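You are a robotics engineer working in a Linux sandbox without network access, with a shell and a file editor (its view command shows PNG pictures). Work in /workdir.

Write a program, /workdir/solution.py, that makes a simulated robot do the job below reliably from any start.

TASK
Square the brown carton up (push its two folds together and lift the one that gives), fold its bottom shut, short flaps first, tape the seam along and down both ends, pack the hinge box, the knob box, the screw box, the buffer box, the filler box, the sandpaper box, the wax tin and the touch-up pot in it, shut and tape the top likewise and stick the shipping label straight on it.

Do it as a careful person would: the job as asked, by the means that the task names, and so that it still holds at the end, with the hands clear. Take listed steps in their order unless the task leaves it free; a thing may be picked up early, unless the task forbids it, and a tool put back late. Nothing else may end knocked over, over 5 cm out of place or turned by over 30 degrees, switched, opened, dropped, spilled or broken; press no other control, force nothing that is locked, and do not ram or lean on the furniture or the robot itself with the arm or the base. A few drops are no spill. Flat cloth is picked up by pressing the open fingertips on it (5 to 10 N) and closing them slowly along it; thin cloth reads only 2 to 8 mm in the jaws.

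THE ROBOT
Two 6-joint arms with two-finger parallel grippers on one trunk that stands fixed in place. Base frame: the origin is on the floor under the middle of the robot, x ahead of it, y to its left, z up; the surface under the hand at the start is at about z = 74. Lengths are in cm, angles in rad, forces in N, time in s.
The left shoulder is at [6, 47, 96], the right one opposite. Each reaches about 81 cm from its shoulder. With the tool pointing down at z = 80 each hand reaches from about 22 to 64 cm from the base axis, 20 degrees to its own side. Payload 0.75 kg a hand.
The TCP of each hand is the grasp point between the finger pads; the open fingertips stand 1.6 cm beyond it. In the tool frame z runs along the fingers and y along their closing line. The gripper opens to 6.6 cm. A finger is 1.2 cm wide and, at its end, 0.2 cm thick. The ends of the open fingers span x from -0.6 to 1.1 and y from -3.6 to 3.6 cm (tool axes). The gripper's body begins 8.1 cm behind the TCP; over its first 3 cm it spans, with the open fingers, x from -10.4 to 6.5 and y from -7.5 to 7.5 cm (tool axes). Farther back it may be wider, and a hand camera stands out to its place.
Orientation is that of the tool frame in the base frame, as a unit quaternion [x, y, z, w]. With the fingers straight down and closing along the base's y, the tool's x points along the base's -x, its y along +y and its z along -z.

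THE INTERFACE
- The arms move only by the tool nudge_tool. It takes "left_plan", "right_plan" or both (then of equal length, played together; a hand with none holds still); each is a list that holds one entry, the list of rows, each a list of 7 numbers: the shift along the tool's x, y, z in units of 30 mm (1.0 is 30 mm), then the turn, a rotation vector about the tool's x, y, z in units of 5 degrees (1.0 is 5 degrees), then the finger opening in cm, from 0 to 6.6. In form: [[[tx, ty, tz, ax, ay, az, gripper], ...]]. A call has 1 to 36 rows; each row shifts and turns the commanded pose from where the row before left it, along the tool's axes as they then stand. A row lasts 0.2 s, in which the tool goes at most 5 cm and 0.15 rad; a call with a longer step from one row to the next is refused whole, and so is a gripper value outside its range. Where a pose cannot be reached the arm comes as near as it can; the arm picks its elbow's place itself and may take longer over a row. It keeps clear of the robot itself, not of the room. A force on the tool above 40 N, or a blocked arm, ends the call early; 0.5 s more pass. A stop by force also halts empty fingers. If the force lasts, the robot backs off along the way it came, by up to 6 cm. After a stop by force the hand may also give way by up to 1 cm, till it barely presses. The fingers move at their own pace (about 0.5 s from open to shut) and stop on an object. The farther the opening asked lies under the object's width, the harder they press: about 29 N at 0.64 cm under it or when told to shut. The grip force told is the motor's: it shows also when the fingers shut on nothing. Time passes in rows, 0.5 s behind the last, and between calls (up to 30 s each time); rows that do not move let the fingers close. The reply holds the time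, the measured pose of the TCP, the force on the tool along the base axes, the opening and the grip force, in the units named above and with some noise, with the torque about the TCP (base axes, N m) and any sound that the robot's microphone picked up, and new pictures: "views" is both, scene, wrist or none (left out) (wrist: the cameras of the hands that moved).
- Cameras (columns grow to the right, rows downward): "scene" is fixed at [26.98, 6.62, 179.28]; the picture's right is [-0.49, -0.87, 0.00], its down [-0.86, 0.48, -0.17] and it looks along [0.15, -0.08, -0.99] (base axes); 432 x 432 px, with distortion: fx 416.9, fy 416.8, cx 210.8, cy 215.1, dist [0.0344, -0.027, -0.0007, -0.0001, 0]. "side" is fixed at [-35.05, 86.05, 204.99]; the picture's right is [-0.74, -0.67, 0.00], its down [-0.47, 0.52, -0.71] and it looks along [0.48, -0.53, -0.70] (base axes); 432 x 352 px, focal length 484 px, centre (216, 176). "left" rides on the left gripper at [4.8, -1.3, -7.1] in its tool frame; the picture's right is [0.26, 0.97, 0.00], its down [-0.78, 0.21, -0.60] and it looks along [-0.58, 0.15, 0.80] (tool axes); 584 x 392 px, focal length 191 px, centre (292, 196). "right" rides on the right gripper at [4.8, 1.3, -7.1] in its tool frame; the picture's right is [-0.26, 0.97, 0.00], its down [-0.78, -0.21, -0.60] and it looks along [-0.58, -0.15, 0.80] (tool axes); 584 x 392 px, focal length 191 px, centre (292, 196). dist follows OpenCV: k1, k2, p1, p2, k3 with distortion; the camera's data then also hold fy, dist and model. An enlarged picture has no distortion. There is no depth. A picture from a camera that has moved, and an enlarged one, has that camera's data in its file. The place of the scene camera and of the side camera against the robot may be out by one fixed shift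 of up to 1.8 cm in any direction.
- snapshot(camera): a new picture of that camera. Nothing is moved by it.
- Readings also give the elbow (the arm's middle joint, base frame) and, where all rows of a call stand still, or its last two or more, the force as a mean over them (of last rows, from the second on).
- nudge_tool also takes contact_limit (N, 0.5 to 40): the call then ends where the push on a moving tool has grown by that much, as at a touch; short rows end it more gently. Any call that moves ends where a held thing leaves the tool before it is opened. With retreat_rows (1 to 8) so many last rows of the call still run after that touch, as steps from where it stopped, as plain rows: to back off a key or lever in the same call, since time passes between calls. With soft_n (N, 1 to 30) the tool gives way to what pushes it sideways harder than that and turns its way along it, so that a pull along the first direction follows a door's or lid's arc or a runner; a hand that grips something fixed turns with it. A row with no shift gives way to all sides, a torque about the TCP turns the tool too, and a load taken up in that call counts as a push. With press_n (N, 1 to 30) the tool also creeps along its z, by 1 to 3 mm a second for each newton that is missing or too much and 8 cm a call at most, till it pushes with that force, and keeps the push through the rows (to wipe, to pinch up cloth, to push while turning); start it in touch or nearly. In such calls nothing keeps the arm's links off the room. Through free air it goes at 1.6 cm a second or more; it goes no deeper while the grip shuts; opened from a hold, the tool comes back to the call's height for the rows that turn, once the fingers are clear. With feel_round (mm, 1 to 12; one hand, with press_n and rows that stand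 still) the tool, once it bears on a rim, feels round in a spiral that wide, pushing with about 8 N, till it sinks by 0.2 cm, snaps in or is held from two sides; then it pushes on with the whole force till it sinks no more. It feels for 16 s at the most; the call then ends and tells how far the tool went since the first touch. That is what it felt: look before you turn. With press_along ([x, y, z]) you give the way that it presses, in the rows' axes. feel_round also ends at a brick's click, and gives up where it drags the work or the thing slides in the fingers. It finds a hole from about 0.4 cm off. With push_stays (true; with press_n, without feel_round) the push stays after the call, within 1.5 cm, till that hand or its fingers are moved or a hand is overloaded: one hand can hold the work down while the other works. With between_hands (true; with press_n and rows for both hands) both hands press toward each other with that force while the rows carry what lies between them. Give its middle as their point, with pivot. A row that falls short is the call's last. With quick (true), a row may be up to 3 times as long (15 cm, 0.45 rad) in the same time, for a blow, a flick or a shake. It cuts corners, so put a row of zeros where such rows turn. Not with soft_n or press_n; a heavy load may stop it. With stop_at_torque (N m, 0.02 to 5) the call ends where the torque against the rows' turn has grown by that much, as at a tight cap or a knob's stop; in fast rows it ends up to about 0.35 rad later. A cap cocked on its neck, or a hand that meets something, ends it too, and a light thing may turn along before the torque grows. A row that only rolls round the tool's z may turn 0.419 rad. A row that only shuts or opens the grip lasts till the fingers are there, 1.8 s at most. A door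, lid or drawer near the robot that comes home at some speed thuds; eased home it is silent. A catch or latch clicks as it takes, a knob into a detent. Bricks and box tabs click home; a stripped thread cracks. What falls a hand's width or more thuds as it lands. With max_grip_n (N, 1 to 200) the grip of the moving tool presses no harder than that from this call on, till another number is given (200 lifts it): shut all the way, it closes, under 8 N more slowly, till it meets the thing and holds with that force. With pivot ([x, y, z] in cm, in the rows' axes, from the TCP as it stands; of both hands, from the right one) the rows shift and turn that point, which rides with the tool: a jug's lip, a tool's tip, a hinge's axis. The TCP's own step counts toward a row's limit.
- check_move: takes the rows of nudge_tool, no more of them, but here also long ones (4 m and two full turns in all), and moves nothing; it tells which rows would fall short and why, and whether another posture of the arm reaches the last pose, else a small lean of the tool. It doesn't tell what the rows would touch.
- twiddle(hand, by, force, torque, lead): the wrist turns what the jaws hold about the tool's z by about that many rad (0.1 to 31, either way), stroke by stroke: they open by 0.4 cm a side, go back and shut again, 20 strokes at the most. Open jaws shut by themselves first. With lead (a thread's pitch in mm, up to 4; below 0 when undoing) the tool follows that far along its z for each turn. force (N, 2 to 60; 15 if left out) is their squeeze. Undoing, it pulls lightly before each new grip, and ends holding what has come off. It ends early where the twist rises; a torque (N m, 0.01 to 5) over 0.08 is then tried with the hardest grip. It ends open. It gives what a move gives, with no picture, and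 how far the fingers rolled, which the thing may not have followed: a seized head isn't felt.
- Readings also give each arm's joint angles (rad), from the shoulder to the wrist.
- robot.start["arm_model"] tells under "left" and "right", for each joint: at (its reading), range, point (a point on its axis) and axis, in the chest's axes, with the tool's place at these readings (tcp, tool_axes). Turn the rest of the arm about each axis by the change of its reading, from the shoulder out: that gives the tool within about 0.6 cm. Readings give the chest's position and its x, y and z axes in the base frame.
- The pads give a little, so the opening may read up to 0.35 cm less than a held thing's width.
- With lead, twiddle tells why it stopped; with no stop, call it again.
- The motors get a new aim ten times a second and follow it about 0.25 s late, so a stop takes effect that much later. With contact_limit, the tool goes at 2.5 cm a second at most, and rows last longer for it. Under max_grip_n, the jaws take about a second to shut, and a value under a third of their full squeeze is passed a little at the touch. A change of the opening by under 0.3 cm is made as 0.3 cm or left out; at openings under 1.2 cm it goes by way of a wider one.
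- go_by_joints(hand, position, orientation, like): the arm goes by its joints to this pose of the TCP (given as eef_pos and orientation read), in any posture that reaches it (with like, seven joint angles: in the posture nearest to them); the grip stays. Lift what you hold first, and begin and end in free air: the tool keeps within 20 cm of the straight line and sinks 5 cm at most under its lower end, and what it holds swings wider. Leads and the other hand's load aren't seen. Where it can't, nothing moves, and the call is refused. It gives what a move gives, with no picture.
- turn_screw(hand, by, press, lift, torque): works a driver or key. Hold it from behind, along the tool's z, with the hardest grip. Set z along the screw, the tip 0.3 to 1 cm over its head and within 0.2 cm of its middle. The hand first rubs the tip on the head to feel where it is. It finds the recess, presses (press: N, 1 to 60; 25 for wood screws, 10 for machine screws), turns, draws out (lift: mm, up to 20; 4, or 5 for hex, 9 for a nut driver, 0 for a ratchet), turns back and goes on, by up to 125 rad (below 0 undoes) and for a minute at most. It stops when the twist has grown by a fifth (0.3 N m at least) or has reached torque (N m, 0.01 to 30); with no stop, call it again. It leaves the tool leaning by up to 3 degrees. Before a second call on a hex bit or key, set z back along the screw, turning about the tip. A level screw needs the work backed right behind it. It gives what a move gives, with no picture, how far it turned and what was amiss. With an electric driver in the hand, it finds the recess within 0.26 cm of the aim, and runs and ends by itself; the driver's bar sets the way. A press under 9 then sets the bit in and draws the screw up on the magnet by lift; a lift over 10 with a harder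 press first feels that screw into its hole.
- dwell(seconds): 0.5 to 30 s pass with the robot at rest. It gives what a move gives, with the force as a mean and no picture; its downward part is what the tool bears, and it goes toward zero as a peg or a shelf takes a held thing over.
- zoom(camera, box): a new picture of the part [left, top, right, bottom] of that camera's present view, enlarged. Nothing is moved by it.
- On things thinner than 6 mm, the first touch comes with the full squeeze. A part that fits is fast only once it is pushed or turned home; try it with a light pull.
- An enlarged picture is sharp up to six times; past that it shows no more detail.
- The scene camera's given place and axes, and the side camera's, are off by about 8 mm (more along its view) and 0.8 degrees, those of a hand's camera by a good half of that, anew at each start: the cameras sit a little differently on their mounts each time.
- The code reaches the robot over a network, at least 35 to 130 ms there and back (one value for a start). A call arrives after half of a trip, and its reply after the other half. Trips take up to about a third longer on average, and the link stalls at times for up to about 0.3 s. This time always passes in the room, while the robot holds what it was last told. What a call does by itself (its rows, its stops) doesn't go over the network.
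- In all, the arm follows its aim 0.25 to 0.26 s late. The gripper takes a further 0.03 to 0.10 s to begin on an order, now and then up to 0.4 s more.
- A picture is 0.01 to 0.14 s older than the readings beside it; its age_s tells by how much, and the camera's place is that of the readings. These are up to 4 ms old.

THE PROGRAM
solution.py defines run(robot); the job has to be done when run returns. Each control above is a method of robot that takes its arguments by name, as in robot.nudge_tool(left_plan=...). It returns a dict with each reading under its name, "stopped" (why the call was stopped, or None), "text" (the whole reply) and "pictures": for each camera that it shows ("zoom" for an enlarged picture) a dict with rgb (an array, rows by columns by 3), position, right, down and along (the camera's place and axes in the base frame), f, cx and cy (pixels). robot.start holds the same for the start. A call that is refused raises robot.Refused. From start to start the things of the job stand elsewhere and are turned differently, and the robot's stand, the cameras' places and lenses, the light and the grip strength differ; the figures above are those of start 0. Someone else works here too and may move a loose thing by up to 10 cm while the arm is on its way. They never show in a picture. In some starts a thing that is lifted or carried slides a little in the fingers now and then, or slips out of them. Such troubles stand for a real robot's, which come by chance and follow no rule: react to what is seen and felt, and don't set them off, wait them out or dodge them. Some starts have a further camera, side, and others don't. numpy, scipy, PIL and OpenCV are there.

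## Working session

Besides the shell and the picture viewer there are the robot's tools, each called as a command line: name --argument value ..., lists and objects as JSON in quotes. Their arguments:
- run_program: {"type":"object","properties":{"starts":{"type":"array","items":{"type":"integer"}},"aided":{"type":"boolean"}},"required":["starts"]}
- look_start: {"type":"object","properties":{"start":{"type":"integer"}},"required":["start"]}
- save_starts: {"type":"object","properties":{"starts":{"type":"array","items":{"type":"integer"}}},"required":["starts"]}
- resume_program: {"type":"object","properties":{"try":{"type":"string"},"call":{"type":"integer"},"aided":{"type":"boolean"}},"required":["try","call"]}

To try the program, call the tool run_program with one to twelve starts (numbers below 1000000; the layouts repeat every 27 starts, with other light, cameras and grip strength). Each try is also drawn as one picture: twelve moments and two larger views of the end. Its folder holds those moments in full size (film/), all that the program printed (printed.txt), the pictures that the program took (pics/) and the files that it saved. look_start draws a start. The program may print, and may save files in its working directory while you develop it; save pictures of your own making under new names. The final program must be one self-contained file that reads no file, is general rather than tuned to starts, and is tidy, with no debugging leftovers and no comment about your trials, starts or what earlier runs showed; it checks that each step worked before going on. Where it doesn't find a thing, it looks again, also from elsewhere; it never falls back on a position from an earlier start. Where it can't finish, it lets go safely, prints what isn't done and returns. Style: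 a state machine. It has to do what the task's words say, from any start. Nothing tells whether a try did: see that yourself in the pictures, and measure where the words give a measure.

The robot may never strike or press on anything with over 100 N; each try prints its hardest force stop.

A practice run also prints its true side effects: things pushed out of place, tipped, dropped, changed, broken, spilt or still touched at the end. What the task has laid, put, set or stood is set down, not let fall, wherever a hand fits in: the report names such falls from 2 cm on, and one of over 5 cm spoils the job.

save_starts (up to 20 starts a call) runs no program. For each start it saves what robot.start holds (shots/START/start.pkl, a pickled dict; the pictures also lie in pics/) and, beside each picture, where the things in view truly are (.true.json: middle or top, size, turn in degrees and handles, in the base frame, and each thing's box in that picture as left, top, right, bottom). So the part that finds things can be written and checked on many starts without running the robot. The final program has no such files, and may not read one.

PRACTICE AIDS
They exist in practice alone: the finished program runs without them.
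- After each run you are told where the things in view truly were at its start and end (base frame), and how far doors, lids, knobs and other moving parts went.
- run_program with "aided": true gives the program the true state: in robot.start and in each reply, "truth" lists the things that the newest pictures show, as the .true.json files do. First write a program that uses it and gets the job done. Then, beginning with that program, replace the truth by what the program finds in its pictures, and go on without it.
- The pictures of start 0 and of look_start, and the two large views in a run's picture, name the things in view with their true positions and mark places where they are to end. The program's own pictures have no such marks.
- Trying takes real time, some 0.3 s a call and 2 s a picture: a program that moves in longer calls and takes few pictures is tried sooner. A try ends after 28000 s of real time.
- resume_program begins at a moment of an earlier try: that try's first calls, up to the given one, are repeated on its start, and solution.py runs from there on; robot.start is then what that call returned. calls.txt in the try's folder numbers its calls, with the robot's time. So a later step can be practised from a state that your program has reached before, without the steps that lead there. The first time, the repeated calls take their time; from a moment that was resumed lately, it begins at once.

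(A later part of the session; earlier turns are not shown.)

```bash
cd /workdir && cat src/d_plan.py
```

```text
# ---------------------------------------------------------------- rating ways

BENCH_TOP = Block("bench", Pose((70, 0, TABLE - 4)), (48, 100, 4))
STAND = Block("robot's stand", Pose((0, 0, 70)), (15.5, 70, 13.5))
MAST = Block("robot's mast", Pose((-24, 0, 110)), (9, 8, 50))
SLEEVE = 3.2 * np.vstack([np.eye(3), -np.eye(3)])
PLENTY = 4.0


def clearance(points, obstacles):
    """The least distance of the points from the obstacles, PLENTY at most."""
    low, high, least = points.min(axis=0) - PLENTY, points.max(axis=0) + PLENTY, PLENTY
    for obstacle in obstacles:
        if (obstacle.low < high).all() and (obstacle.high > low).all():
            near = points[((points > obstacle.low - least) & (points < obstacle.high + least)).all(axis=1)]
            least = max(-1, min(least, obstacle.distance(near).min(initial=PLENTY)))
    return least


def arm_points(hand, q, opening, load=None):
    elbow, wrist, tool = chain(hand, q)
    forearm = (np.linspace(elbow, wrist, 9)[:, None] + SLEEVE).reshape(-1, 3)
    return np.vstack([tool @ hull(opening), forearm, *([] if load is None else [tool @ load])])


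def arm_blocks(arm):
    elbow, wrist, tool = chain(arm.hand, arm.q)
    parts = [fingers(arm.grip), *BODY.values(), *([] if arm.load is None else [arm.load])]
    forearm = Block("other arm", Pose((elbow + wrist) / 2, axes(wrist - elbow, EZ + 0.1 * EX)), (3.5, 3.5, FOREARM / 2))
    return [forearm] + [Block.around("other arm", tool, part) for part in parts]


def ease(q):
    """Degrees left before the arm is at a limit, stretched, folded or straight in its wrist."""
    return min(slack(q), abs(q[4]) - 12, 165 - q[2], q[2] - 36)


def soft(share):
    """A merit that is full at 1 and falls steeply under 0.3."""
    return min(share, 1) - 4 * max(0.3 - share, 0)


def rate(hand, poses, opening=0, obstacles=(), posture=0, enough=1.5):
    """The merit of a row of tool poses, 2 at best and under 0 if the arm or the room hardly allow them."""
    path = [postures(hand, poses[0])[0][posture]]
    for pose in poses[1:]:
        path.append(inverse(hand, pose, path[-1]))
    least = min(map(ease, path))
    if least < -3:
        return 5 * least / 8 - 6
    room = min(clearance(arm_points(hand, q, opening), obstacles) for q in path) if obstacles else PLENTY
    merits = soft(least / 8), soft(room / enough)
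    return sum(merits) if min(merits) > 0 else min(merits) + min(max(merits), 0)


def best_of(options, merit):
    """The highest merit among the options, and that option."""
    return max(((merit(*option), option) for option in options), key=lambda pair: pair[0])


def joint_line(*stops):
    path = []
    for a, b in zip(stops, stops[1:]):
        path += list(np.linspace(a, b, int(np.max(np.abs(b - a) / vec(4, 4, 5, 7, 7, 8))) + 2)[1:])
    return path


def raised(hand, q, height):
    """The posture with the wrist at least so high and the tool turned the same."""
    _, wrist, tool = chain(hand, q)
    out = wrist - shoulder(hand)
    up = max(out[2], height - shoulder(hand)[2])
    inward = min(1, np.sqrt(max(56 ** 2 - up ** 2, 0)) / np.hypot(*out[:2]))
    return np.clip(inverse(hand, tool + (np.r_[out[:2] * inward, up] - out), q), JOINT_LOW + 5, JOINT_HIGH - 5)


def route(arm, goal, obstacles):
    """A path of joint angles to the goal that keeps clear of the obstacles."""
    hand, start = arm.hand, arm.aim + arm.offsets

    def room(q):
        return clearance(arm_points(hand, q, arm.grip, arm.load), obstacles)

    def shortfall(path):
        ends = [forward(hand, q).p for q in (start, goal)]
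        for q in path:
            away = [np.linalg.norm(forward(hand, q).p - end) for end in ends]
            yield min(2.2, *(have - 0.3 + cm / 6 for have, cm in zip(end_room, away))) - room(q)

    def detours():
        yield []
        for height in (104, 110, 116, 123, 130):
            up, down = raised(hand, start, height), raised(hand, goal, height)
            yield from ([up], [down], [up, down])
        dice = np.random.default_rng(0)
        for _ in range(120):
            height = dice.uniform(105, 132)
            middle = start + (goal - start) * dice.uniform(0, 1, 6) + dice.normal(0, 1, 6) * vec(14, 10, 12, 12, 14, 0)
            yield [raised(hand, q, height) for q in (start, np.clip(middle, JOINT_LOW + 8, JOINT_HIGH - 15), goal)]

    end_room, least, best = (room(start), room(goal)), np.inf, None
    for stops in detours():
        path, worst = joint_line(start, *stops, goal), 0
        for lack in shortfall(path):
            worst = max(worst, lack)
            if worst >= least:
                break
        else:
            least, best = worst, path
            if worst == 0:
                break
    if least > 2:
        raise NoWay(f"the {hand} arm has no free way")
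    return best


# ---------------------------------------------------------------- looking

def stance(x, y, z, head, pitch, roll=0):
    return tip_at((x, y, z), rz(head) @ ry(-pitch) @ DOWN @ rz(roll))


SURVEY = [(stance(31, 15, 103, -30, -5), stance(31, -15, 103, 30, -5)),
          (stance(34, 32, 106, 5, 0), stance(36, -42, 102, -10, 0)),
          (stance(47, 28, 106, -70, 35, -45), stance(48, -36, 104, 80, 35, 50)),
          (stance(55, 17, 99, -10, 18), stance(58, -26, 99, 10, 18)),
          (stance(44, 13, 95, 25, 8), stance(44, -14, 95, -25, 8)),
          (stance(30, 14, 92, -15, 50), stance(30, -14, 92, 15, 50)),
          (stance(24, 20, 112, 25, 30, 40), stance(24, -20, 112, -25, 30, -40)),
          (stance(38, 11, 110, -75, 30), stance(38, -11, 110, 75, 30))]
PARKED = {hand: stance(28, -33 * side, 110, 50 * side, 0) for hand, side in SIDE.items()}
LENS, CLEAR_VIEW = vec(4.8, 0, -7.1), 9


def vantage(arm, target, eyes, obstacles):
    """The merit and pose of the best way to have the target in clear view from one of these places."""
    def pose(eye, roll):
        R = axes(target - eye, shoulder(arm.hand) - eye - 20 * EZ) @ rz(roll) @ ry(CLEAR_VIEW)
        return Pose(eye - R @ LENS, R)

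    def merit(eye, roll):
        change = np.abs(postures(arm.hand, pose(eye, roll))[0][0] - arm.q).max()
        return rate(arm.hand, [pose(eye, roll)], OPEN, obstacles, enough=PLENTY) - change / 400

    value, option = best_of(product(eyes, range(-90, 91, 30)), merit)
    return value, pose(*option)


def eyes_above(hand, target, distance):
    home = heading(shoulder(hand) - target)
    return [target + rz(home + aside) @ ry(lean) @ EZ * distance for lean in (10, 30, 50) for aside in (-40, 0, 40)]


# ---------------------------------------------------------------- squaring and standing up

class Squaring:
    """The left fingers stop fold A while the right ones lead fold C up and over, so far that the carton springs
    back to square; on the way it is pushed `shift` to the right. A flat carton only gives if the tips of the shut
    fingers squeeze it right on its two crease lines. One that gapes is met at the angle `start`."""

    STOPPED, LAST = 92, 137
    CREASES = {LEFT: 0.25, RIGHT: 0.9}

    def __init__(self, blank, start, shift, x=0.0):
        self.blank, self.start, self.shift, self.x = blank, start, shift, x
        self.stop_style, self.lead_style = (27, 27, 0), (-25 if start else 22, 0)
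        self.heights, self.squeeze = dict(self.CREASES), 0.8 if start else 1.65
        self.reached = self.lower = 0

    def frame(self, angle):
        return self.blank @ Pose((0, -self.shift * ramp(max(angle, self.reached), max(self.start, 56), self.STOPPED), 0))

    def carton(self, angle, reached=0):
        frame = self.frame(max(angle, reached))
        return Carton(LYING, *(frame @ vec(0, -2 * WIDE * cosd(angle), 0))[:2], heading(frame.R[:, 0]), 90 - angle)

    def press(self, angle):
        """How far each hand aims into the carton."""
        more = 0 if self.start else (self.squeeze - 1.65) / 2
        return np.interp(angle, (12, 30, 50), (self.squeeze, 0.8 + more, 0.4 + more / 2))

    def stop(self, angle, out=None):
        least, most, pitch = self.stop_style
        R = ry(-pitch * ramp(angle, 20, 60)) @ rx(-np.clip(angle - 43, least, most)) @ DOWN
        _, y, z = (tip_at((0, 0, 0), R) @ hull(0)).T
        inside = (-y - z / np.tan(np.radians(max(angle, 20))))[z < 2 * WIDE * sind(max(angle, 20))].max()
        rise = 1.1 * ramp(angle, 42, 56)
        out = max(inside, 0.2) + (-self.press(angle) if out is None else out) - rise * cosd(angle) / sind(max(angle, 20))
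        height = self.heights[LEFT] - 0.3 * ramp(angle, 15, 40) + rise
        return self.frame(angle) @ tip_at((self.x, FOLD_A + out, height), R)

    def lead(self, angle, out=None):
        """The fingertips in the crease of fold C or, if the carton gapes, the fingers' slanting side against it."""
        tilt, pitch = self.lead_style
        along = vec(0, -cosd(angle), sind(angle))
        ridge = vec(self.x, HINGE_B, 0.3) + 17.1 * along
        ridge += unit(vec(self.x, FOLD_A, 0.3) - ridge) * (self.press(angle) if out is None else -out)
        if self.start:
            tilt, touch = np.interp(angle, (15, 45, 92), (10, 0, tilt)), vec(0.25, 0.95, -0.4)
            ridge -= along * (np.interp(angle, (45, 85, 105, 135), (0, 0.9, 0.9, 0.2)) + self.lower * ramp(angle, 135, 105))
        else:
            tilt, touch = np.interp(angle, (30, 90, 150), (tilt, 24, 18)), TIP * EZ
            ridge += vec(0, -0.2, np.interp(angle, (0, 6), (self.heights[RIGHT] - 0.3, 0)))
            ridge -= along * np.interp(angle, (8, 40, 85, 105, 135), (0, 0.4, 0.9, 0.9, 0.2))
        return self.frame(angle) @ Pose(ridge, ry(-pitch * ramp(angle, 30, 90)) @ rx(tilt) @ DOWN) @ Pose(-touch)

    def angles(self, last, step):
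        return np.linspace(self.start, last, int((last - self.start) / step) + 2)

    def stop_way(self):
        beside = self.stop(self.start, 1.3) + -self.CREASES[LEFT] * EZ
        return [beside + 7 * EZ, beside, *map(self.stop, self.angles(self.STOPPED, 16))]

    def lead_way(self):
        beside = self.lead(self.start, 2.2) if self.start else self.lead(0, 1.3) + -self.CREASES[RIGHT] * EZ
        return [beside + 7 * EZ, beside, *map(self.lead, self.angles(self.LAST, 20))]

    def sweep(self):
        angles = self.angles(self.LAST + 3, 10)
        return np.vstack([self.carton(max(a, 3)).points() for a in angles] + [self.carton(60, self.LAST).points()])

    def room(self):
        """The points near the bench that the carton and the hands pass through."""
        hands = [pose @ hull(0) for pose in self.stop_way()[1::2]] + [self.lead_way()[1] @ hull(0)]
        points = np.vstack([self.sweep(), *hands])
        return points[points[:, 2] < TABLE + 9]

    def choose_styles(self, obstacles):
        def left(*style):
            self.stop_style = style
            return rate(LEFT, self.stop_way(), 0, obstacles, enough=1.2) + (style[0] + style[1]) / 200 - style[2] / 100

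        def right(*style):
            self.lead_style = style
            return rate(RIGHT, self.lead_way(), 0, obstacles) - abs(style[0] - leans[0]) / 40 - style[1] / 100 + 0.2

        tilts = [(27, 40), (27, 27)] + [(14, 36), (14, 20)] * bool(self.start)
        leans = (-25, -17) if self.start else (27, 20)
        a, self.stop_style = best_of([(*tilt, pitch) for tilt in tilts for pitch in (0, 15)], left)
        b, self.lead_style = best_of(product(leans, (0, 12, 24, 34)), right)
        return min(a, b) + (a + b) / 4


def plan_squaring(blank, start, obstacles, goods=(), slide=False):
    """The merit and the plan. The goods can be set aside and, with `slide`, the flat carton be slid to a better
    place first; it should come to lie where both arms work well."""
    def place(pull, push, shift):
        plan = Squaring(blank @ Pose((-pull, push, 0)), start, shift)
        x, y, _ = plan.frame(plan.LAST).p
        room = plan.room()
        effort = (pull + push) / 15 + 0.5 * bool(pull + push) + shift / 60
        effort += 0.4 * sum(clearance(room, good.blocks()) < 0.9 for good in goods)
        return 1.5 * soft(clearance(room, obstacles) / 1.4) - abs(x - 40) / 25 - abs(y + 10) / 25 - effort, plan

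    slides = product((0, 3, 6, 9), (0, 2.5, 4.5, 6.5)) if slide else [(0, 0)]
    places = [place(*way, shift) for way in slides for shift in range(0, 25, 3)]
    plans = [(merit - abs(x) / 20, Squaring(plan.blank, start, plan.shift, x))
             for merit, plan in sorted(places, key=lambda pair: -pair[0])[:8] for x in (0, -2.5, 2)]
    return max(((merit + plan.choose_styles(obstacles), plan) for merit, plan in plans), key=lambda pair: pair[0])


def plan_sliding(blank, goal, obstacles):
    """The hand and its way that drag the flat carton along under the open fingertips."""
    def way(hand, roll, pitch):
        R = ry(-pitch) @ DOWN @ rz(roll)
        return [pose @ tip_at((0, HINGE_B + 3.5, 0), R) for pose in (blank, blank.toward(goal, 1.25))]

    options = product(SIDE, (0, -45, 45, -90, 90), (0, 15))
    option = best_of(options, lambda *o: rate(o[0], [way(*o)[0] + 7 * EZ, *way(*o)], 5, obstacles) - abs(o[1]) / 300 - o[2] / 30)[1]
    return option[0], way(*option)


def end_tool(hand, tilt):
    """The tool closing across the seam, tilted from straight down to point away from this hand's end."""
    return axes((0, SIDE[hand] * sind(tilt), -cosd(tilt)), (0, -SIDE[hand], 0))


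class Standing:
    """The left hand pinches the upper long flap of the lying carton and stands the carton on its other flaps."""

    MIDDLE = Pose((0, 0, -HIGH))

    def __init__(self, carton, goal, swing, lift, early):
        self.carton, self.goal, self.lift, self.early = carton, goal, lift, early
        self.pinch = Pose((WIDE, 1, 7.4), end_tool(LEFT, swing))
        self.held = flap_pose(Pose(), 0, 1, -4) @ flap_pose(Pose(), 0, 1, 0).inv() @ self.pinch

    def approach(self):
        grasp = self.carton.top @ self.pinch
        return [grasp + self.carton.foot.R @ vec(-4.5, 2.5, 0.4), grasp]

    def tops(self):
        first, last = self.carton.top @ self.MIDDLE + self.lift * EZ, self.goal.top @ self.MIDDLE + 5 * EZ
        return [Pose(first.toward(last, min(1, part * self.early)).p, first.toward(last, part).R) @ self.MIDDLE.inv()
                for part in np.linspace(0, 1, 11)]

    def carry(self):
        return [top @ self.held for top in self.tops()]

    def merit(self, obstacles):
        body = self.carton.top.inv() @ self.carton.points()
        room = min(clearance(top @ body, obstacles) for top in self.tops())
        return min(rate(LEFT, [*self.approach(), *self.carry(), self.goal.top @ self.pinch], 4, obstacles), 2 * soft(room / 2.5))


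def plan_standing(carton, work, obstacles):
    def plan(swing, lift, early, yaw):
        return Standing(carton, Carton(BOTTOM_UP, *work.p[:2], yaw), swing, lift, early)

    merit, option = best_of(product((35, 25, 45, 55), (10, 13), (1, 2.5), (45, 35)),
                            lambda *o: plan(*o).merit(obstacles) - abs(o[0] - 35) / 100 - o[1] / 100 - o[2] / 50 + o[3] / 100)
    return merit, plan(*option)


# ---------------------------------------------------------------- flaps and tape

SHORT_ARC = [(6 * sind(a) - 0.3 * cosd(a), 6 * cosd(a) + 0.2 * sind(a)) for a in range(0, 61, 10)] + \
            [(5.3, 2), (5.3, 1), (5.2, 0), (4.8, -1), (4.3, -2.5), (3.6, -4)]


def short_pusher(carton, hand, inward, up, gap=6.4, squared=0.0):
    """The inner fingertip so far in from this hand's short flap's hinge; the outer finger straddles the wall."""
    side = SIDE[hand]
    hinge = Pose((WIDE, -side * LONG, 0), rz(-carton.shear * (1 - squared))) @ Pose((-WIDE, 0, 0), rz(90 - 90 * side))
    return carton.top @ hinge @ tip_at((2.5, inward - gap / 2, up), ry(-15) @ DOWN)


def long_pusher(top, hand, angle, out=0.0, radius=6.3, shift=(0, 0, 0)):
    """The open fingertips on this hand's long flap."""
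    side = -SIDE[hand]
    flap = flap_pose(top @ Pose(4 * EY), 0, side, angle)
    tilt, twist = (45, np.interp(angle, (0, 80), (-28, 0))) if hand == LEFT else (33, 0)
    R = turn(flap.R[:, 0], twist) @ top.R @ rz(90 + 90 * side) @ ry(-tilt) @ DOWN
    return tip_at(flap @ vec(0.5 + out, 0, radius) + top.R @ shift, R)


def seam_holder(top, up):
    """The open left hand, a finger on each long flap."""
    return top @ tip_at((0, 4.2, up), end_tool(LEFT, 35))


GUN_GRIP = Pose((-4.1, -1.7, GUN_HIGH - 0.55), DOWN @ rz(180))
# The stretches aim off the seam by as much as the arm and the gun yield to the push; `give` is how far the hand
# should stay behind its goal when the roller presses hard enough.
Stretch = namedtuple("Stretch", "first last normal depth give leans lengths retries")
RETRIES = ((0, 0.4), (0.9, 0.4), (-0.9, 0.4))
NEAR_END = Stretch(vec(-0.5, -13.6, -3.1), vec(-0.6, -13.6, -0.1), -EY, 2.1, None, (-20, -20), 2, RETRIES)
SEAM = Stretch(vec(-0.35, -12, 1.4), vec(0.1, 10.8, 1.4), EZ, 0.9, 0.2, (-12, -12, -5, 16), 14, RETRIES)
FAR_END = Stretch(vec(0.4, 13.6, 0.3), vec(0.4, 13.6, -3.7), EY, 1.9, 1.05, (66, 66), 16, RETRIES[:1])


def gun_at(top, point, lean, skew=0):
    """The gun with its roller at this point of the carton's top frame, its handle leaning toward +y.
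    At the far end it is skewed toward the arm."""
    R = ry(-skew * ramp(lean, 16, 45)) @ rx(-lean) @ np.c_[-EZ, -EY, -EX]
    return top @ Pose(point - R @ ROLLER, R)


def plan_skew(top, hanging):
    def merit(skew):
        q = postures(RIGHT, gun_at(top, FAR_END.first + EY, FAR_END.leans[0], skew) @ hanging)[0][0]
        return min((q[2] - 36) / 3, slack(q)) - skew / 10

    return max(range(0, 15, 2), key=merit)


def plan_gun_grip(gun, home, obstacles):
    """The tool's pose in the gun's frame for taking it where it lies and laying it back at `home`."""
    def grip(twist, pitch):
        return Pose(GUN_GRIP.p, ry(-pitch) @ rz(twist) @ GUN_GRIP.R)

    def merit(twist, pitch):
        way = [grip(twist, pitch) + up for up in (vec(0, 0, 0), 5 * EZ, vec(-4, 0, 14))]
        reach = min(rate(RIGHT, [place @ pose for pose in way], 5, obstacles) for place in (gun, home))
        return reach - abs(twist) / 20 - abs(pitch) / 30

    return grip(*best_of(product((0, -6, 6, -12, 12), (0, -8, 8)), merit)[1])


# ---------------------------------------------------------------- turning over

def squeezers(bottom, out, aslant=0.0, steep=0.0):
    """Both hands on the end walls; `bottom` lies in the taped bottom, z toward the top."""
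    poses = {}
    for hand, swing, pitch in ((LEFT, 41 * aslant, 25 * steep - 12 * aslant), (RIGHT, 24 * aslant, 22 * steep)):
        side, lean = SIDE[hand], rx(-SIDE[hand] * pitch) @ rz(swing)
        up = EZ * 2.5 * (1 if pitch >= 0 else -1)
        tip = vec(0, -side * (LONG + out + 0.5 * abs(sind(swing))), 6.4) + up - lean @ up
        poses[hand] = bottom @ tip_at(tip, lean @ axes((0, side, 0), EX))
    return poses


def needed_room(work, packing):
    """Points that the carton and the hands pass just over the bench once the carton stands."""
    outline = patch(-WIDE, WIDE, -LONG, LONG) + 1.5 * EZ
    points = [work.toward(packing, part) @ outline for part in np.linspace(0, 1, 8)]
    points += [pose @ hull(5) for out in (0, 1.8) for pose in squeezers(packing, out, 0, 1).values()]
    points = np.vstack(points)
    return points[points[:, 2] < TABLE + 6]


# ---------------------------------------------------------------- goods

FLOOR, HOVER = 0.6, 6.0
LONG_FLATS, SHORT_FLATS = ("filler box", "sandpaper box"), ("buffer box", "wax tin", "screw box")
# The flat goods go to the ends, under the short flaps; the rest is stacked in the middle, clear of the flaps' arcs.
Slot = namedtuple("Slot", "x end names base")
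SLOTS = [*(Slot(x, end, LONG_FLATS + SHORT_FLATS, None) for x, end in ((-3.5, 1), (3.5, -1), (3.5, 1), (-3.5, -1))),
         Slot(3.7, 0, ("hinge box",), None), Slot(-3.7, 0, ("knob box",), None),
         Slot(-3.7, 0, SHORT_FLATS, "knob box"), Slot(3.7, 0, ("touch-up pot",), "hinge box")]
Pick = namedtuple("Pick", "hand pitch yaw lean")


def item_grip(item, pitch, yaw=0.0, lean=0.0):
    """The tool in the item's frame, closing across its width."""
    R = rz(yaw) @ rx(lean) @ ry(-pitch) @ DOWN
    tips = max(0.6 + 2.6 * abs(sind(lean)), item.height - 2.3) + 0.3 * abs(sind(pitch))
    return Pose(EZ * (tips - TIP * R[2, 2]) + R[:, 1] * R[2, 1] * (item.height / 2 - tips - TIP) - 0.25 * R[:, 0], R)


def wide_for(item, spare=2.2):
    return round(min(OPEN, item.width + spare), 1)


def pick_options(item, obstacles):
    """For each hand and pitch, the best way to take the item with its merit, best first."""
    period = 15 if item.round else 90 if item.length < item.width + 0.5 else 180
    found = []
    for hand, pitch in product(SIDE, range(-48, 49, 6)):
        def merit(yaw, off, lean):
            grasp = item.pose @ item_grip(item, pitch, yaw + off, lean)
            above = [grasp, grasp + 4 * EZ]
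            return rate(hand, above, wide_for(item, 2.2 + abs(off) / 20), obstacles, enough=1.2) - abs(off) / 30 - abs(lean) / 15

        value, style = best_of(product(range(0, 360, period), [0] if item.round else (0, -12, 12, -24, 24), [0]), merit)
        if value < 0.8 and not item.round:
            value, style = best_of(product(range(0, 360, period), (0, -12, 12, -24, 24), (0, -9, 9, -17, 17)), merit)
        if value > -0.2:
            found.append((value - abs(pitch) / 80, Pick(hand, pitch, style[0] + style[1], style[2])))
    return sorted(found, reverse=True)


def in_slot(foot, item, place, facing, lean, nod):
    """The held item's frame at its place; it leans so that the hand stays between the flaps."""
    x, y, z = place
    R = ry(-np.sign(x) * lean) @ rz(-90 * facing) @ ry(-nod)
    return foot @ Pose((x, y, z + item.width / 2 * sind(lean) + item.length / 2 * abs(sind(nod))), R)


def way_into(foot, hand, place, release):
    """Tool poses from over the carton's flaps down to the release."""
    over = Pose(foot @ vec(0, place[1] * 0.3, 24), release.R)
    for _ in range(10):
        if ease(postures(hand, over)[0][0]) < 4:
            over = Pose(over.p, turn(np.cross(EZ, shoulder(hand) - over.p), 4) @ over.R)
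    return [over, release + (8.5 - place[2]) * EZ, release]


def plan_packing(item, picks, foot, place, obstacles):
    """The merit, the best of the picks and the way of holding the item at its place (facing, lean, nod)."""
    def merit(pick, facing, lean, nod):
        release = in_slot(foot, item, place, facing, lean, nod) @ item_grip(item, pick.pitch)
        way = [release + (8.5 - place[2]) * part * EZ for part in (0, 0.5, 1)]
        return rate(pick.hand, way, wide_for(item, 1.2), obstacles, enough=0.7) - abs(nod) / 25 - lean / 100

    found = (-np.inf, None, None)
    for taking, pick in picks:
        if taking + 1.85 + min(taking, 1.85) > found[0]:
            placing, style = best_of(product([pick], (1, -1), (15, 19, 23), (0, -8, 8, -14, 14)), merit)
            found = max(found, (taking + placing + min(taking, placing), pick, style[1:]), key=lambda one: one[0])
    return found


def plan_setting_aside(item, busy, clutter, obstacles):
    """The merit, the pick and the held item's frame at a free place, away from the `busy` points."""
    places = np.mgrid[24:66:1.5, -60:44:1.5, TABLE + 1:TABLE + 2].reshape(3, -1).T
    free = np.min([cKDTree(busy[:, :2]).query(places[:, :2])[0] + 0.5, clutter.margin(places) + 1,
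                   *(obstacle.distance(places) for obstacle in obstacles)], axis=0) - np.hypot(item.length, item.width) / 2

    found = (-np.inf, None, None)
    for taking, pick in pick_options(item, obstacles)[:10]:
        stretch = np.linalg.norm((places - shoulder(pick.hand))[:, :2], axis=1)
        liking = 1.5 * np.minimum(free / 2.5, 1) - np.maximum(stretch - 52, 0) / 14 - np.maximum(26 - stretch, 0) / 10
        liking -= np.linalg.norm(places - item.pose.p, axis=1) / 150
        liking[(free < 0.3) | (stretch > 57 + 20 * abs(sind(pick.pitch)))] = -np.inf
        for _ in range(5):
            k = liking.argmax()
            if taking + 2 + min(taking, 2) + liking[k] <= found[0]:
                break
            spot, outward = places[k, :2], heading(places[k] - shoulder(pick.hand))

            def merit(aside):
                release = on_table(*spot, outward + aside) @ item_grip(item, pick.pitch)
                return rate(pick.hand, [release, release + 4 * EZ], wide_for(item), obstacles) - abs(wrap(aside, 180)) / 90

            placing, (aside,) = best_of(product(range(-180, 180, 30)), merit)
            found = max(found, (taking + placing + min(taking, placing) + liking[k], pick, on_table(*spot, outward + aside)),
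                        key=lambda one: one[0])
            liking[np.linalg.norm(places - places[k], axis=1) < 5] = -np.inf
    return found


def plan_dragging(item, obstacles):
    """The merit, the hand and its way that drag the item toward that hand's shoulder: with the fingertips behind
    its far edge or, where there is no room for them, pressed on its top."""
    half = vec(item.length, item.width) / 2
    outline = item.pose @ patch(-half[0], half[0], -half[1], half[1]) + 1.5 * EZ
    room = obstacles + [Block("bench", BENCH_TOP.pose + -EZ, BENCH_TOP.half)]

    def pull(hand, aside):
        return rz(heading(shoulder(hand) - item.pose.p) + aside)[:, 0]

    def way(hand, aside, beyond, swing, pitch, roll):
        along = pull(hand, aside)
        edge = 1 / np.max(np.abs(along @ item.pose.R)[:2] / half)
        tip = item.pose.p - along * (edge + beyond) + max(item.height - 2, 0.9) * EZ
        first = tip_at(tip, rz(heading(-pull(hand, swing))) @ ry(-pitch) @ DOWN @ rz(roll))
        return [first + 7 * EZ, first, first + 8 * along]

    def gain(hand, aside):
        shift, moved = 7 * pull(hand, aside), copy(item)
        least = min(clearance(outline + shift * part, obstacles) + 1.5 - 1.5 * part for part in (0.4, 0.7, 1.1))
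        if least < 0.2:
            return -10
        moved.pose += shift
        return 3 + 2 * soft(least / 3) - abs(aside) / 60 + 2 * any(taking > 0.8 for taking, _ in pick_options(moved, obstacles))

    def merit(hand, aside, beyond, swing, pitch, roll):
        reach = rate(hand, way(hand, aside, beyond, swing, pitch, roll), 1.4, room, enough=1.0)
        awkward = pitch / 100 + abs(swing) / 100 + abs(roll) / 200 - beyond / 1.5
        return reach if reach < 0 else reach + gains[hand, aside] - awkward + 2

    hands = [hand for hand in SIDE if np.linalg.norm(shoulder(hand) - item.pose.p) < 78] or SIDE
    gains = {option: gain(*option) for option in product(hands, range(-80, 81, 20))}
    styles = list(product((0.9, 0.3, -1), (0, -30, 30, -60, 60), (10, 25, 40, 52), (0, -90, 90)))
    value, option = best_of([(*one, *style) for one in gains if gains[one] > 0 or one[1] == 0 for style in styles], merit)
    return value, option[0], way(*option)


# ---------------------------------------------------------------- the label

LABEL_OVER = (15, 12, 1.2)
LABEL_WAY = [(15, 6, 1.2), (15, 4.3, 1.2), (17, 3, 0.55), (21, 1.5, 0.1), (25, 0.5, 0)]
LABEL_OFF = [(25, 1.1, -2), (27, 2.5, -3.5), (38, 7, -3.5)]


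def label_tool(sheet, swing, pitch, up=0.0, ahead=0.0):
    """The tool that pinches the free end of a label lying at `sheet`."""
    return sheet @ tip_at((1.5 - LABEL_LONG + ahead, 0, up), rz(swing) @ ry(pitch) @ axes(EX, EY))


def label_place(top, facing):
    return top @ Pose((3.8, 0, 0.3), rz(90 * facing))


def plan_label(label, top, obstacles, carton):
    """The merit, the swing and pitch at which the right hand takes the label, and the way it faces on the carton."""
    sheet = label + FEEDER_HIGH * EZ

    def merit(swing, pitch, facing):
        pinch = label_tool(sheet, swing, pitch)
        back = sheet.R @ rz(swing) @ -EX
        laying = [label_tool(label_place(top, facing), swing, *step) for step in (LABEL_OVER, *LABEL_WAY[::4], *LABEL_OFF)]
        return min(rate(RIGHT, [pinch + 3.5 * back, pinch, pinch + 4 * back + 11 * EZ], 2.5, obstacles + carton, 1, 1.0),
                   rate(RIGHT, laying, 0, obstacles, 1)) - abs(swing) / 80 - abs(pitch - 15) / 50

    return best_of(product(range(-50, 71, 10), (15, 21, 27), (-1, 1)), merit)


def plan_pinning(sheet, obstacles):
    """The merit and the pose in which the left fingertips hold down the far half of the label."""
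    under = Block("carton", sheet + -6.8 * EZ, (LONG, 2 * WIDE, 5))

    def pose(along, swing, pitch, roll):
        point = sheet @ vec(along, 0, -0.3)
        return tip_at(point, rz(heading(point - shoulder(LEFT)) + swing) @ ry(-pitch) @ DOWN @ rz(roll))

    def merit(along, swing, pitch, roll):
        way = [pose(along, swing, pitch, roll) + up * EZ for up in (5, 0)]
        return rate(LEFT, way, 0, [*obstacles, under], enough=2.5) + rate(LEFT, way, 0, obstacles, enough=3.5) - pitch / 100

    value, option = best_of(product((2.5, 3.6), range(-70, 51, 20), (15, 25, 35, 45), (0, -35, 35, -70, 70)), merit)
    return value, pose(*option)
```

```bash
cd /workdir && cat src/a_base.py | sed -n 1,395p
```

```text
"""Square up, tape, pack, seal and label the brown carton. Lengths in cm, base frame."""
import re
from collections import Counter, namedtuple
from copy import copy
from functools import lru_cache
from itertools import product

import cv2
import numpy as np
from scipy import ndimage
from scipy.spatial import cKDTree
from scipy.spatial.transform import Rotation

LEFT, RIGHT = "left", "right"
SIDE = {LEFT: -1, RIGHT: 1}
TABLE = 74.0
TIP = 1.6
OPEN = 6.6


class Trouble(Exception):
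    """A step that could not be done or did not work."""


class NoWay(Trouble):
    """A pose that the arm cannot get to."""


# ---------------------------------------------------------------- geometry

def vec(*values):
    return np.array(values, float)


EX, EY, EZ = np.eye(3)


def unit(v):
    return np.asarray(v, float) / np.linalg.norm(v)


def turn(axis, degrees):
    return cv2.Rodrigues(unit(axis) * np.radians(degrees))[0]


def rx(degrees):
    c, s = np.cos(np.radians(degrees)), np.sin(np.radians(degrees))
    return np.array([[1, 0, 0], [0, c, -s], [0, s, c]])


def ry(degrees):
    c, s = np.cos(np.radians(degrees)), np.sin(np.radians(degrees))
    return np.array([[c, 0, s], [0, 1, 0], [-s, 0, c]])


def rz(degrees):
    c, s = np.cos(np.radians(degrees)), np.sin(np.radians(degrees))
    return np.array([[c, -s, 0], [s, c, 0], [0, 0, 1]])


def sind(degrees):
    return np.sin(np.radians(degrees))


def cosd(degrees):
    return np.cos(np.radians(degrees))


def heading(v):
    return np.degrees(np.arctan2(v[1], v[0]))


def wrap(degrees, period=360):
    return (degrees + period / 2) % period - period / 2


def ramp(value, start, end):
    return np.clip((value - start) / (end - start), 0, 1)


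def rotvec(R):
    return Rotation.from_matrix(R).as_rotvec()


def from_rotvec(v):
    return cv2.Rodrigues(np.array(v, float))[0]


def axes(z, x):
    """The rotation with this z axis whose x axis is nearest to x."""
    z = unit(z)
    x = unit(np.asarray(x, float) - z * np.dot(x, z))
    return np.c_[x, np.cross(z, x), z]


DOWN = axes(-EZ, -EX)


class Pose:
    def __init__(self, p=(0, 0, 0), R=np.eye(3)):
        self.p, self.R = np.array(p, float), np.array(R, float)

    def __matmul__(self, other):
        if isinstance(other, Pose):
            return Pose(self.p + self.R @ other.p, self.R @ other.R)
        return np.asarray(other, float) @ self.R.T + self.p

    def __add__(self, shift):
        return Pose(self.p + shift, self.R)

    def inv(self):
        return Pose(-self.R.T @ self.p, self.R.T)

    def ahead(self, cm):
        return self + self.R[:, 2] * cm

    def toward(self, other, part):
        return Pose(self.p + (other.p - self.p) * part, self.R @ from_rotvec(rotvec(self.R.T @ other.R) * part))

    def gap(self, other):
        """Distance in cm and angle in degrees to the other pose."""
        cosine = np.clip((np.trace(self.R.T @ other.R) - 1) / 2, -1, 1)
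        return np.linalg.norm(self.p - other.p), np.degrees(np.arccos(cosine))


def tip_at(point, R):
    """The tool pose that has its fingertips at the point."""
    return Pose(point, R).ahead(-TIP)


def on_table(x, y, yaw):
    return Pose((x, y, TABLE), rz(yaw))


# ---------------------------------------------------------------- kinematics (joint angles in degrees)

UPPER_ARM = vec(6, 0, 30)
FOREARM, HAND = 30.0, 20.0
JOINT_LOW = vec(-175, -104, 2, -175, -105, -175)
JOINT_HIGH = vec(109, 70, 178, 175, 126, 175)
FLANGE = np.array([[0, 0, 1], [0, 1, 0], [-1, 0, 0.0]])


def shoulder(hand):
    return vec(6, -47 * SIDE[hand], 96)


def chain(hand, q):
    """Elbow, wrist and tool pose at these joint angles."""
    s = SIDE[hand]
    upper = rz(s * q[0]) @ ry(q[1])
    fore = upper @ ry(q[2] - 90)
    elbow = shoulder(hand) + upper @ UPPER_ARM
    wrist = elbow + fore[:, 0] * FOREARM
    last = fore @ rx(s * q[3]) @ ry(q[4]) @ rx(s * q[5])
    return elbow, wrist, Pose(wrist + last[:, 0] * HAND, last @ FLANGE)


def forward(hand, q):
    return chain(hand, q)[2]


def postures(hand, pose):
    """Both wrist postures for a tool pose, and how many cm of stretch the arm has to spare."""
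    s = SIDE[hand]
    w = pose.p - pose.R[:, 2] * HAND - shoulder(hand)
    d, upper = np.linalg.norm(w), np.linalg.norm(UPPER_ARM)
    bend = np.arctan2(UPPER_ARM[0], UPPER_ARM[2])
    lift = np.arccos(np.clip((upper ** 2 + d * d - FOREARM ** 2) / (2 * upper * d), -1, 1))
    fold = np.arccos(np.clip((d * d - upper ** 2 - FOREARM ** 2) / (2 * upper * FOREARM), -1, 1))
    arm = np.degrees([s * np.arctan2(w[1], w[0]), np.arctan2(np.hypot(w[0], w[1]), w[2]) - lift - bend, fold + bend])
    M = (rz(s * arm[0]) @ ry(arm[1] + arm[2] - 90)).T @ pose.R @ FLANGE.T
    found = [np.r_[arm, np.degrees([s * np.arctan2(f * M[1, 0], -f * M[2, 0]), f * np.arccos(np.clip(M[0, 0], -1, 1)),
                                    s * np.arctan2(f * M[0, 1], f * M[0, 2])])] for f in (1, -1)]
    return found, upper + FOREARM - d


def inverse(hand, pose, near):
    """The joint angles for a tool pose that continue from `near`."""
    found = [near + wrap(q - near) for q in postures(hand, pose)[0]]
    return min(found, key=lambda q: np.abs(q - near).sum())


def slack(q):
    """Degrees left to the nearest joint limit, the stretched elbow counting as one."""
    return min((q - JOINT_LOW).min(), (JOINT_HIGH - q).min(), q[2] - 28)


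def sag_and_friction(hand, q):
    """By how many degrees gravity pulls the joints off their command and friction holds them back."""
    elbow, wrist, tool = chain(hand, q)
    outward = rz(SIDE[hand] * q[0])[:, 0]
    load = (0.5 * elbow + 0.6 * wrist + 0.3 * tool.p - 1.4 * shoulder(hand)) @ outward / 50
    return vec(0, 1.16 * load - 0.4, 0, 0, 0.1, 0), vec(0.15, 0.33 + 0.79 * abs(load), 0.55, 0.3, 0.3, 0.3)


# ---------------------------------------------------------------- motion

class Arm:
    """One arm: its calibration, where it is and what it has been told."""

    def __init__(self, hand, reading):
        self.hand = hand
        self.offsets = np.zeros(6)
        self.play = np.zeros(6)
        self.mount = Pose()
        self.load = None
        self.gain = np.ones(3)
        self.way = np.zeros(6)
        self.bias = np.zeros(6)
        self.traits = np.tile(vec(0, 1), (6, 1))
        self.doubt = np.tile(np.diag([0.2, 0.3]) ** 2, (6, 1, 1))
        self.read(reading)
        self.grip = min(OPEN, self.opening)
        self.command = self.reported
        self.aim = self.joints.copy()

    def read(self, reading):
        name = self.hand + "_"
        self.joints = np.degrees(np.array(reading[name + "joint angles"])[[0, 1, 3, 4, 5, 6]])
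        self.reported = Pose(reading[name + "eef_pos"], Rotation.from_quat(reading[name + "orientation"]).as_matrix())
        self.opening = reading[name + "opening"]
        self.force, self.torque = np.array(reading[name + "force"]), np.array(reading[name + "wrist_torque"])

    @property
    def q(self):
        return self.joints + self.offsets

    @property
    def pose(self):
        """Where the tool truly is."""
        return forward(self.hand, self.q)

    @property
    def goal(self):
        """Where the tool was last sent."""
        return forward(self.hand, self.aim + self.offsets)

    @property
    def tip(self):
        return self.pose.ahead(TIP).p

    def lag(self, q):
        """How far the joints rest from their command, given the way they last moved."""
        sag, friction = sag_and_friction(self.hand, q)
        return sag + self.traits[:, 0] - self.way * friction * self.traits[:, 1]

    def learn(self):
        """After a move through free air: refines each joint's sag and friction."""
        friction = sag_and_friction(self.hand, self.joints)[1]
        for j, miss in enumerate(self.joints - self.aim + self.bias):
            if abs(self.way[j]) == 1 and abs(miss) < 1.3:
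                row = vec(1, -self.way[j] * friction[j])
                gain = self.doubt[j] @ row / (row @ self.doubt[j] @ row + 0.25 ** 2)
                self.traits[j] += gain * miss
                self.doubt[j] += np.diag([0.04, 0.02]) ** 2 - np.outer(gain, row @ self.doubt[j])

    def resting_command(self):
        """The command under which the arm would rest where it is."""
        return forward(self.hand, self.joints - self.lag(self.joints))

    def commands(self, path):
        """Tool commands that lead the joints along a path of true joint angles, in spite of friction."""
        poses = []
        for q in path:
            q = q - self.offsets
            self.way = np.clip(self.way + (q - self.aim) / 0.15, -1, 1)
            self.bias *= np.exp(-np.abs(q - self.aim).max() / 25)
            self.aim = q
            poses.append(forward(self.hand, q - self.lag(q) - self.bias))
        return poses


class Motion:
    """Moves one or both hands along paths of true tool poses."""

    def __init__(self, robot):
        self.robot = robot
        self.reply = robot.start
        self.heard = Counter()
        self.arms = {hand: Arm(hand, robot.start) for hand in SIDE}

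    def take(self, reply):
        self.reply = reply
        self.heard.update(re.findall(r"\w+", " ".join(re.findall(r"heard:(.*)", reply["text"]))))
        for arm in self.arms.values():
            arm.read(reply)
        return reply

    def play(self, commands, **options):
        """Sends tool commands row by row; returns why the robot stopped, or None."""
        rows = {hand: [] for hand in commands}
        ends = {hand: [self.arms[hand].command] for hand in commands}
        for step in zip(*commands.values()):
            gaps = [ends[hand][-1].gap(pose) for hand, pose in zip(commands, step)]
            parts = int(max(max(cm / 4.8, angle / 8.3) for cm, angle in gaps)) + 1
            for hand, pose in zip(commands, step):
                first = ends[hand][-1]
                for k in range(1, parts + 1):
                    ends[hand].append(first.toward(pose, k / parts))
                    change = ends[hand][-2].inv() @ ends[hand][-1]
                    rows[hand].append([*(change.p / 3), *(np.degrees(rotvec(change.R)) / 5), self.arms[hand].grip])
        count = len(next(iter(rows.values())))
        size = -(-count // -(-count // 36))
        for first in range(0, count, size):
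            plans = {hand + "_plan": [np.array(rows[hand][first:first + size]).tolist()] for hand in rows}
            reply = self.take(self.robot.nudge_tool(**plans, **options))
            short = re.search(r".*out of reach.*", reply["text"])
            stopped = reply["stopped"] or short and short.group()
            if stopped:
                self.resume(stopped, {hand: poses[first:first + size + 1] for hand, poses in ends.items()})
                return stopped
        for hand in commands:
            self.arms[hand].command = ends[hand][-1]
        return None

    def resume(self, why, ends):
        """Finds where the commands stand after a stop; a hard one also resets that of the hand at rest."""
        row = re.search(r"row (\d+)", why)
        for hand, arm in self.arms.items():
            if hand in ends or "the measured one" in why:
                arm.command, arm.aim = arm.reported, arm.joints.copy()
        for hand, poses in ends.items():
            arm = self.arms[hand]
            k = min(int(row.group(1)), len(poses) - 1) if row else 0
            if "out of reach" in why:
                arm.command = arm.resting_command() if hand + " hand out of reach" in self.reply["text"] else poses[k]
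            elif row and "row's line" in why:
                way = poses[k].p - poses[k - 1].p
                arm.command = poses[k]
                if np.linalg.norm(way) > 0.02:
                    arm.command = poses[k] + unit(way) * (unit(way) @ (arm.reported.p - poses[k].p))

    def trace(self, paths, free=True, **options):
        """Follows paths of true joint angles, one row for each entry; `free` if nothing pushes back."""
        joints = np.stack([np.vstack([self.arms[hand].aim + self.arms[hand].offsets, path])
                           for hand, path in paths.items()])
        parts = np.ceil(np.abs(np.diff(joints, axis=1)).max(axis=(0, 2)) / 11 + 1e-6).astype(int)
        stopped = self.play({hand: self.arms[hand].commands(
            [q for a, b, n in zip(path, path[1:], parts) for q in np.linspace(a, b, n + 1)[1:]])
            for hand, path in zip(paths, joints)}, **options)
        if free and not stopped:
            for hand in paths:
                self.arms[hand].learn()
        return stopped

    def move(self, speed=3.0, spin=7.0, **options):
        """Goes straight through the tool poses given as left= and right=, at `speed` cm a row."""
        legs = {hand: options.pop(hand) for hand in SIDE if hand in options}
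        legs = {hand: [self.arms[hand].goal] + ([way] if isinstance(way, Pose) else list(way))
                for hand, way in legs.items()}
        paths = {hand: [self.arms[hand].aim + self.arms[hand].offsets] for hand in legs}
        for k in range(max(map(len, legs.values())) - 1):
            pairs = {hand: (way[min(k, len(way) - 1)], way[min(k + 1, len(way) - 1)]) for hand, way in legs.items()}
            gaps = [a.gap(b) for a, b in pairs.values()]
            count = max(1, int(np.ceil(max(max(cm / speed, angle / spin) for cm, angle in gaps) - 1e-3)))
            for hand, (a, b) in pairs.items():
                for i in range(1, count + 1):
                    paths[hand].append(inverse(hand, a.toward(b, i / count), paths[hand][-1]))
        return self.trace({hand: path[1:] for hand, path in paths.items()}, **options)

    def swing(self, **options):
        """Goes by the joints to the true joint angles given as left= and right=."""
        goals = {hand: options.pop(hand) for hand in SIDE if hand in options}
        starts = {hand: self.arms[hand].aim + self.arms[hand].offsets for hand in goals}
        count = max(int(np.max(np.abs(goals[hand] - starts[hand]) / vec(4, 4, 5, 7, 7, 8))) + 1 for hand in goals)
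        return self.trace({hand: np.linspace(starts[hand], goals[hand], count + 1)[1:] for hand in goals}, **options)

    def settle(self, *hands, within=0.25, tries=3):
        """In free air: takes out what is left between each tool and its goal."""
        for _ in range(tries):
            commands = {}
            for hand in hands:
                arm = self.arms[hand]
                cm, angle = arm.pose.gap(arm.goal)
                error = arm.joints - arm.aim
                if cm > 1.5 or angle > 3:
                    arm.command = arm.resting_command()
                    arm.bias = np.zeros(6)
                elif cm > within or angle > 5 * within:
                    arm.bias = np.clip(arm.bias + 0.8 * error, -2, 2)
                else:
                    continue
                arm.way = np.where(np.abs(error) > 0.3, -0.8 * np.sign(error), arm.way)
                commands[hand] = arm.commands([arm.aim + arm.offsets] * 2)
            if not commands:
                return
            self.play(commands)

    def jaws(self, rows=3, **options):
        """Sets the finger openings given as left= and right=."""
        hands = [hand for hand in SIDE if hand in options]
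        for hand in hands:
            self.arms[hand].grip = options.pop(hand)
        return self.play({hand: [self.arms[hand].command] * rows for hand in hands}, **options)
```

```bash
cd /workdir && grep -nE "^(23[0-9]|24[0-9]|25[0-5]) |^STATE (turn_over|recover|assess)|CARTON (assess|turn)" runs/095_start176/log.txt | sed -n 3,34p | cut -c1-330; grep -E "^  NOTE" runs/095_start176/log.txt | head -3
```

```text
251:230 418 return_gun:2268 r [41.7 -57.9 75.4] e[0.4 0.2 0.6] F[-4 -1 23] g2.2 G32
252:231 419 return_gun:2270 r [41.4 -57.7 74.5] e[0.1 0.4 -0.2] F[1 0 2] g5.0
253:232 421 return_gun:2273 r [41.3 -57.8 87.6] e[0. 0.2 -0.1] F[-1 0 -4] g5.0
256:234 424 measure_carton:1718 l [27.9 -1.9 110.5] e[0. -0.3 -0.1] F[-3 12 -5] g6.6
257:236 426 measure_carton:1718 l [14.9 2. 105.5] e[-0.2 0.1 -0.1] F[-2 -8 1] g6.6
258:238 433 measure_carton:1718 r [29.6 -21.9 113.5] e[0.1 -0. 0.1] F[1 0 -4] g6.6
259:240 436 measure_carton:1718 r [24.1 -29.2 105.7] e[0.1 -0. 0. ] F[3 1 3] g6.6
261:STATE turn_over 241 t 436
262:242 444 turn_over:2300 l [21.6 1.6 94.1] e[0. 0.2 -0.1] F[0 -1 2] g5.0
263:243 450 turn_over:2300 r [48.3 -17.9 94.3] e[-0.1 0.4 0.1] F[-11 -1 2] g5.0
264:244 451 turn_over:2301 l [22.8 0.6 89.4] e[0. 0. 0.] F[-2 4 4] g5.0 r [47.2 -17. 89. ] e[0. 0. 0.] F[4 0 1] g5.0 left hand out of reach, approached as far as the arm can: row 2 (row 2: the arm would meet the robot's body; short by 0.4 cm and 0.0 rad)
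267:STATE recover 245 t 451
268:246 453 unhand:2487 l [23. 0.5 89.4] e[0.1 -0.1 0. ] F[0 -1 2] g6.2 r [47.1 -17. 88.7] e[-0.2 0.1 -0.3] F[-1 0 2] g6.2
269:247 454 draw_back:1646 l [22.1 3. 94.7] e[0. 0.1 -0.1] F[3 -5 -5] g6.2
270:248 456 draw_back:1646 r [49.5 -21. 89.8] e[-0.1 0.3 0.2] F[-11 0 3] g6.2
271:249 461 park:1631 l [28. 33.3 109.7] e[-0. 0.3 -0.3] F[0 -1 -4] g6.6
272:250 466 park:1631 r [28.1 -32.9 110.1] e[0.1 0.1 0.1] F[4 2 3] g6.6
273:STATE assess 250 t 466
274:251 469 measure_carton:1718 l [27.7 -0.7 110.6] e[-0. 0.1 -0. ] F[-3 11 -6] g6.6
275:253 472 measure_carton:1718 l [14.9 2.7 105.5] e[-0.1 0.1 -0.1] F[-1 -8 1] g6.6
276:255 474 measure_carton:1718 r [34.6 -17.5 111.4] e[0. -0.1 0.1] F[-4 -4 -4] g6.6
278:  CARTON assess upright 4 m0.82 [34.6 -8.9 52.2] err [9.7 13.9 -8.4] yaw -1 tilt 90 wall [88.3]/90 flaps [-0.0, -0.0, None, None] / [-5. 3. 4. -6.] 0.4s
313:STATE recover 270 t 513
326:STATE assess 282 t 538
331:  CARTON assess upright 4 m0.85 [37. -13.8 48.9] err [10.9 13. -8.4] yaw -0 tilt 90 wall [88.3]/90 flaps [None, -0.0, None, None] / [-2. 2. 2. -5.] 0.6s
376:STATE recover 304 t 584
387:STATE assess 314 t 602
392:  CARTON assess upright 4 m0.87 [36. -13.2 48.5] err [10.8 13.1 -8.4] yaw 0 tilt 90 wall [88.3]/90 flaps [None, -0.0, None, None] / [-4. 4. 2. 0.] 0.5s
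436:STATE recover 335 t 647
447:STATE assess 345 t 666
452:  CARTON assess upright 4 m0.85 [35.2 -12.9 47.8] err [10.9 12.9 -8.4] yaw -0 tilt 90 wall [88.3]/90 flaps [None, -0.0, None, None] / [-4. 3. 3. -6.] 0.6s
862:STATE recover 444 t 911
  NOTE 244 turn_over:2301 left hand out of reach, approached as far as the arm can: row 2 (row 2: the arm would meet the robot's body; short by 0.4 cm and 0.0 rad)
  NOTE 269 stow:2372 stopped in row 7 (left hand): the force on the tool passed its limit at 40 N (the readings are from after the stop); the commanded pose is now the measured one
```

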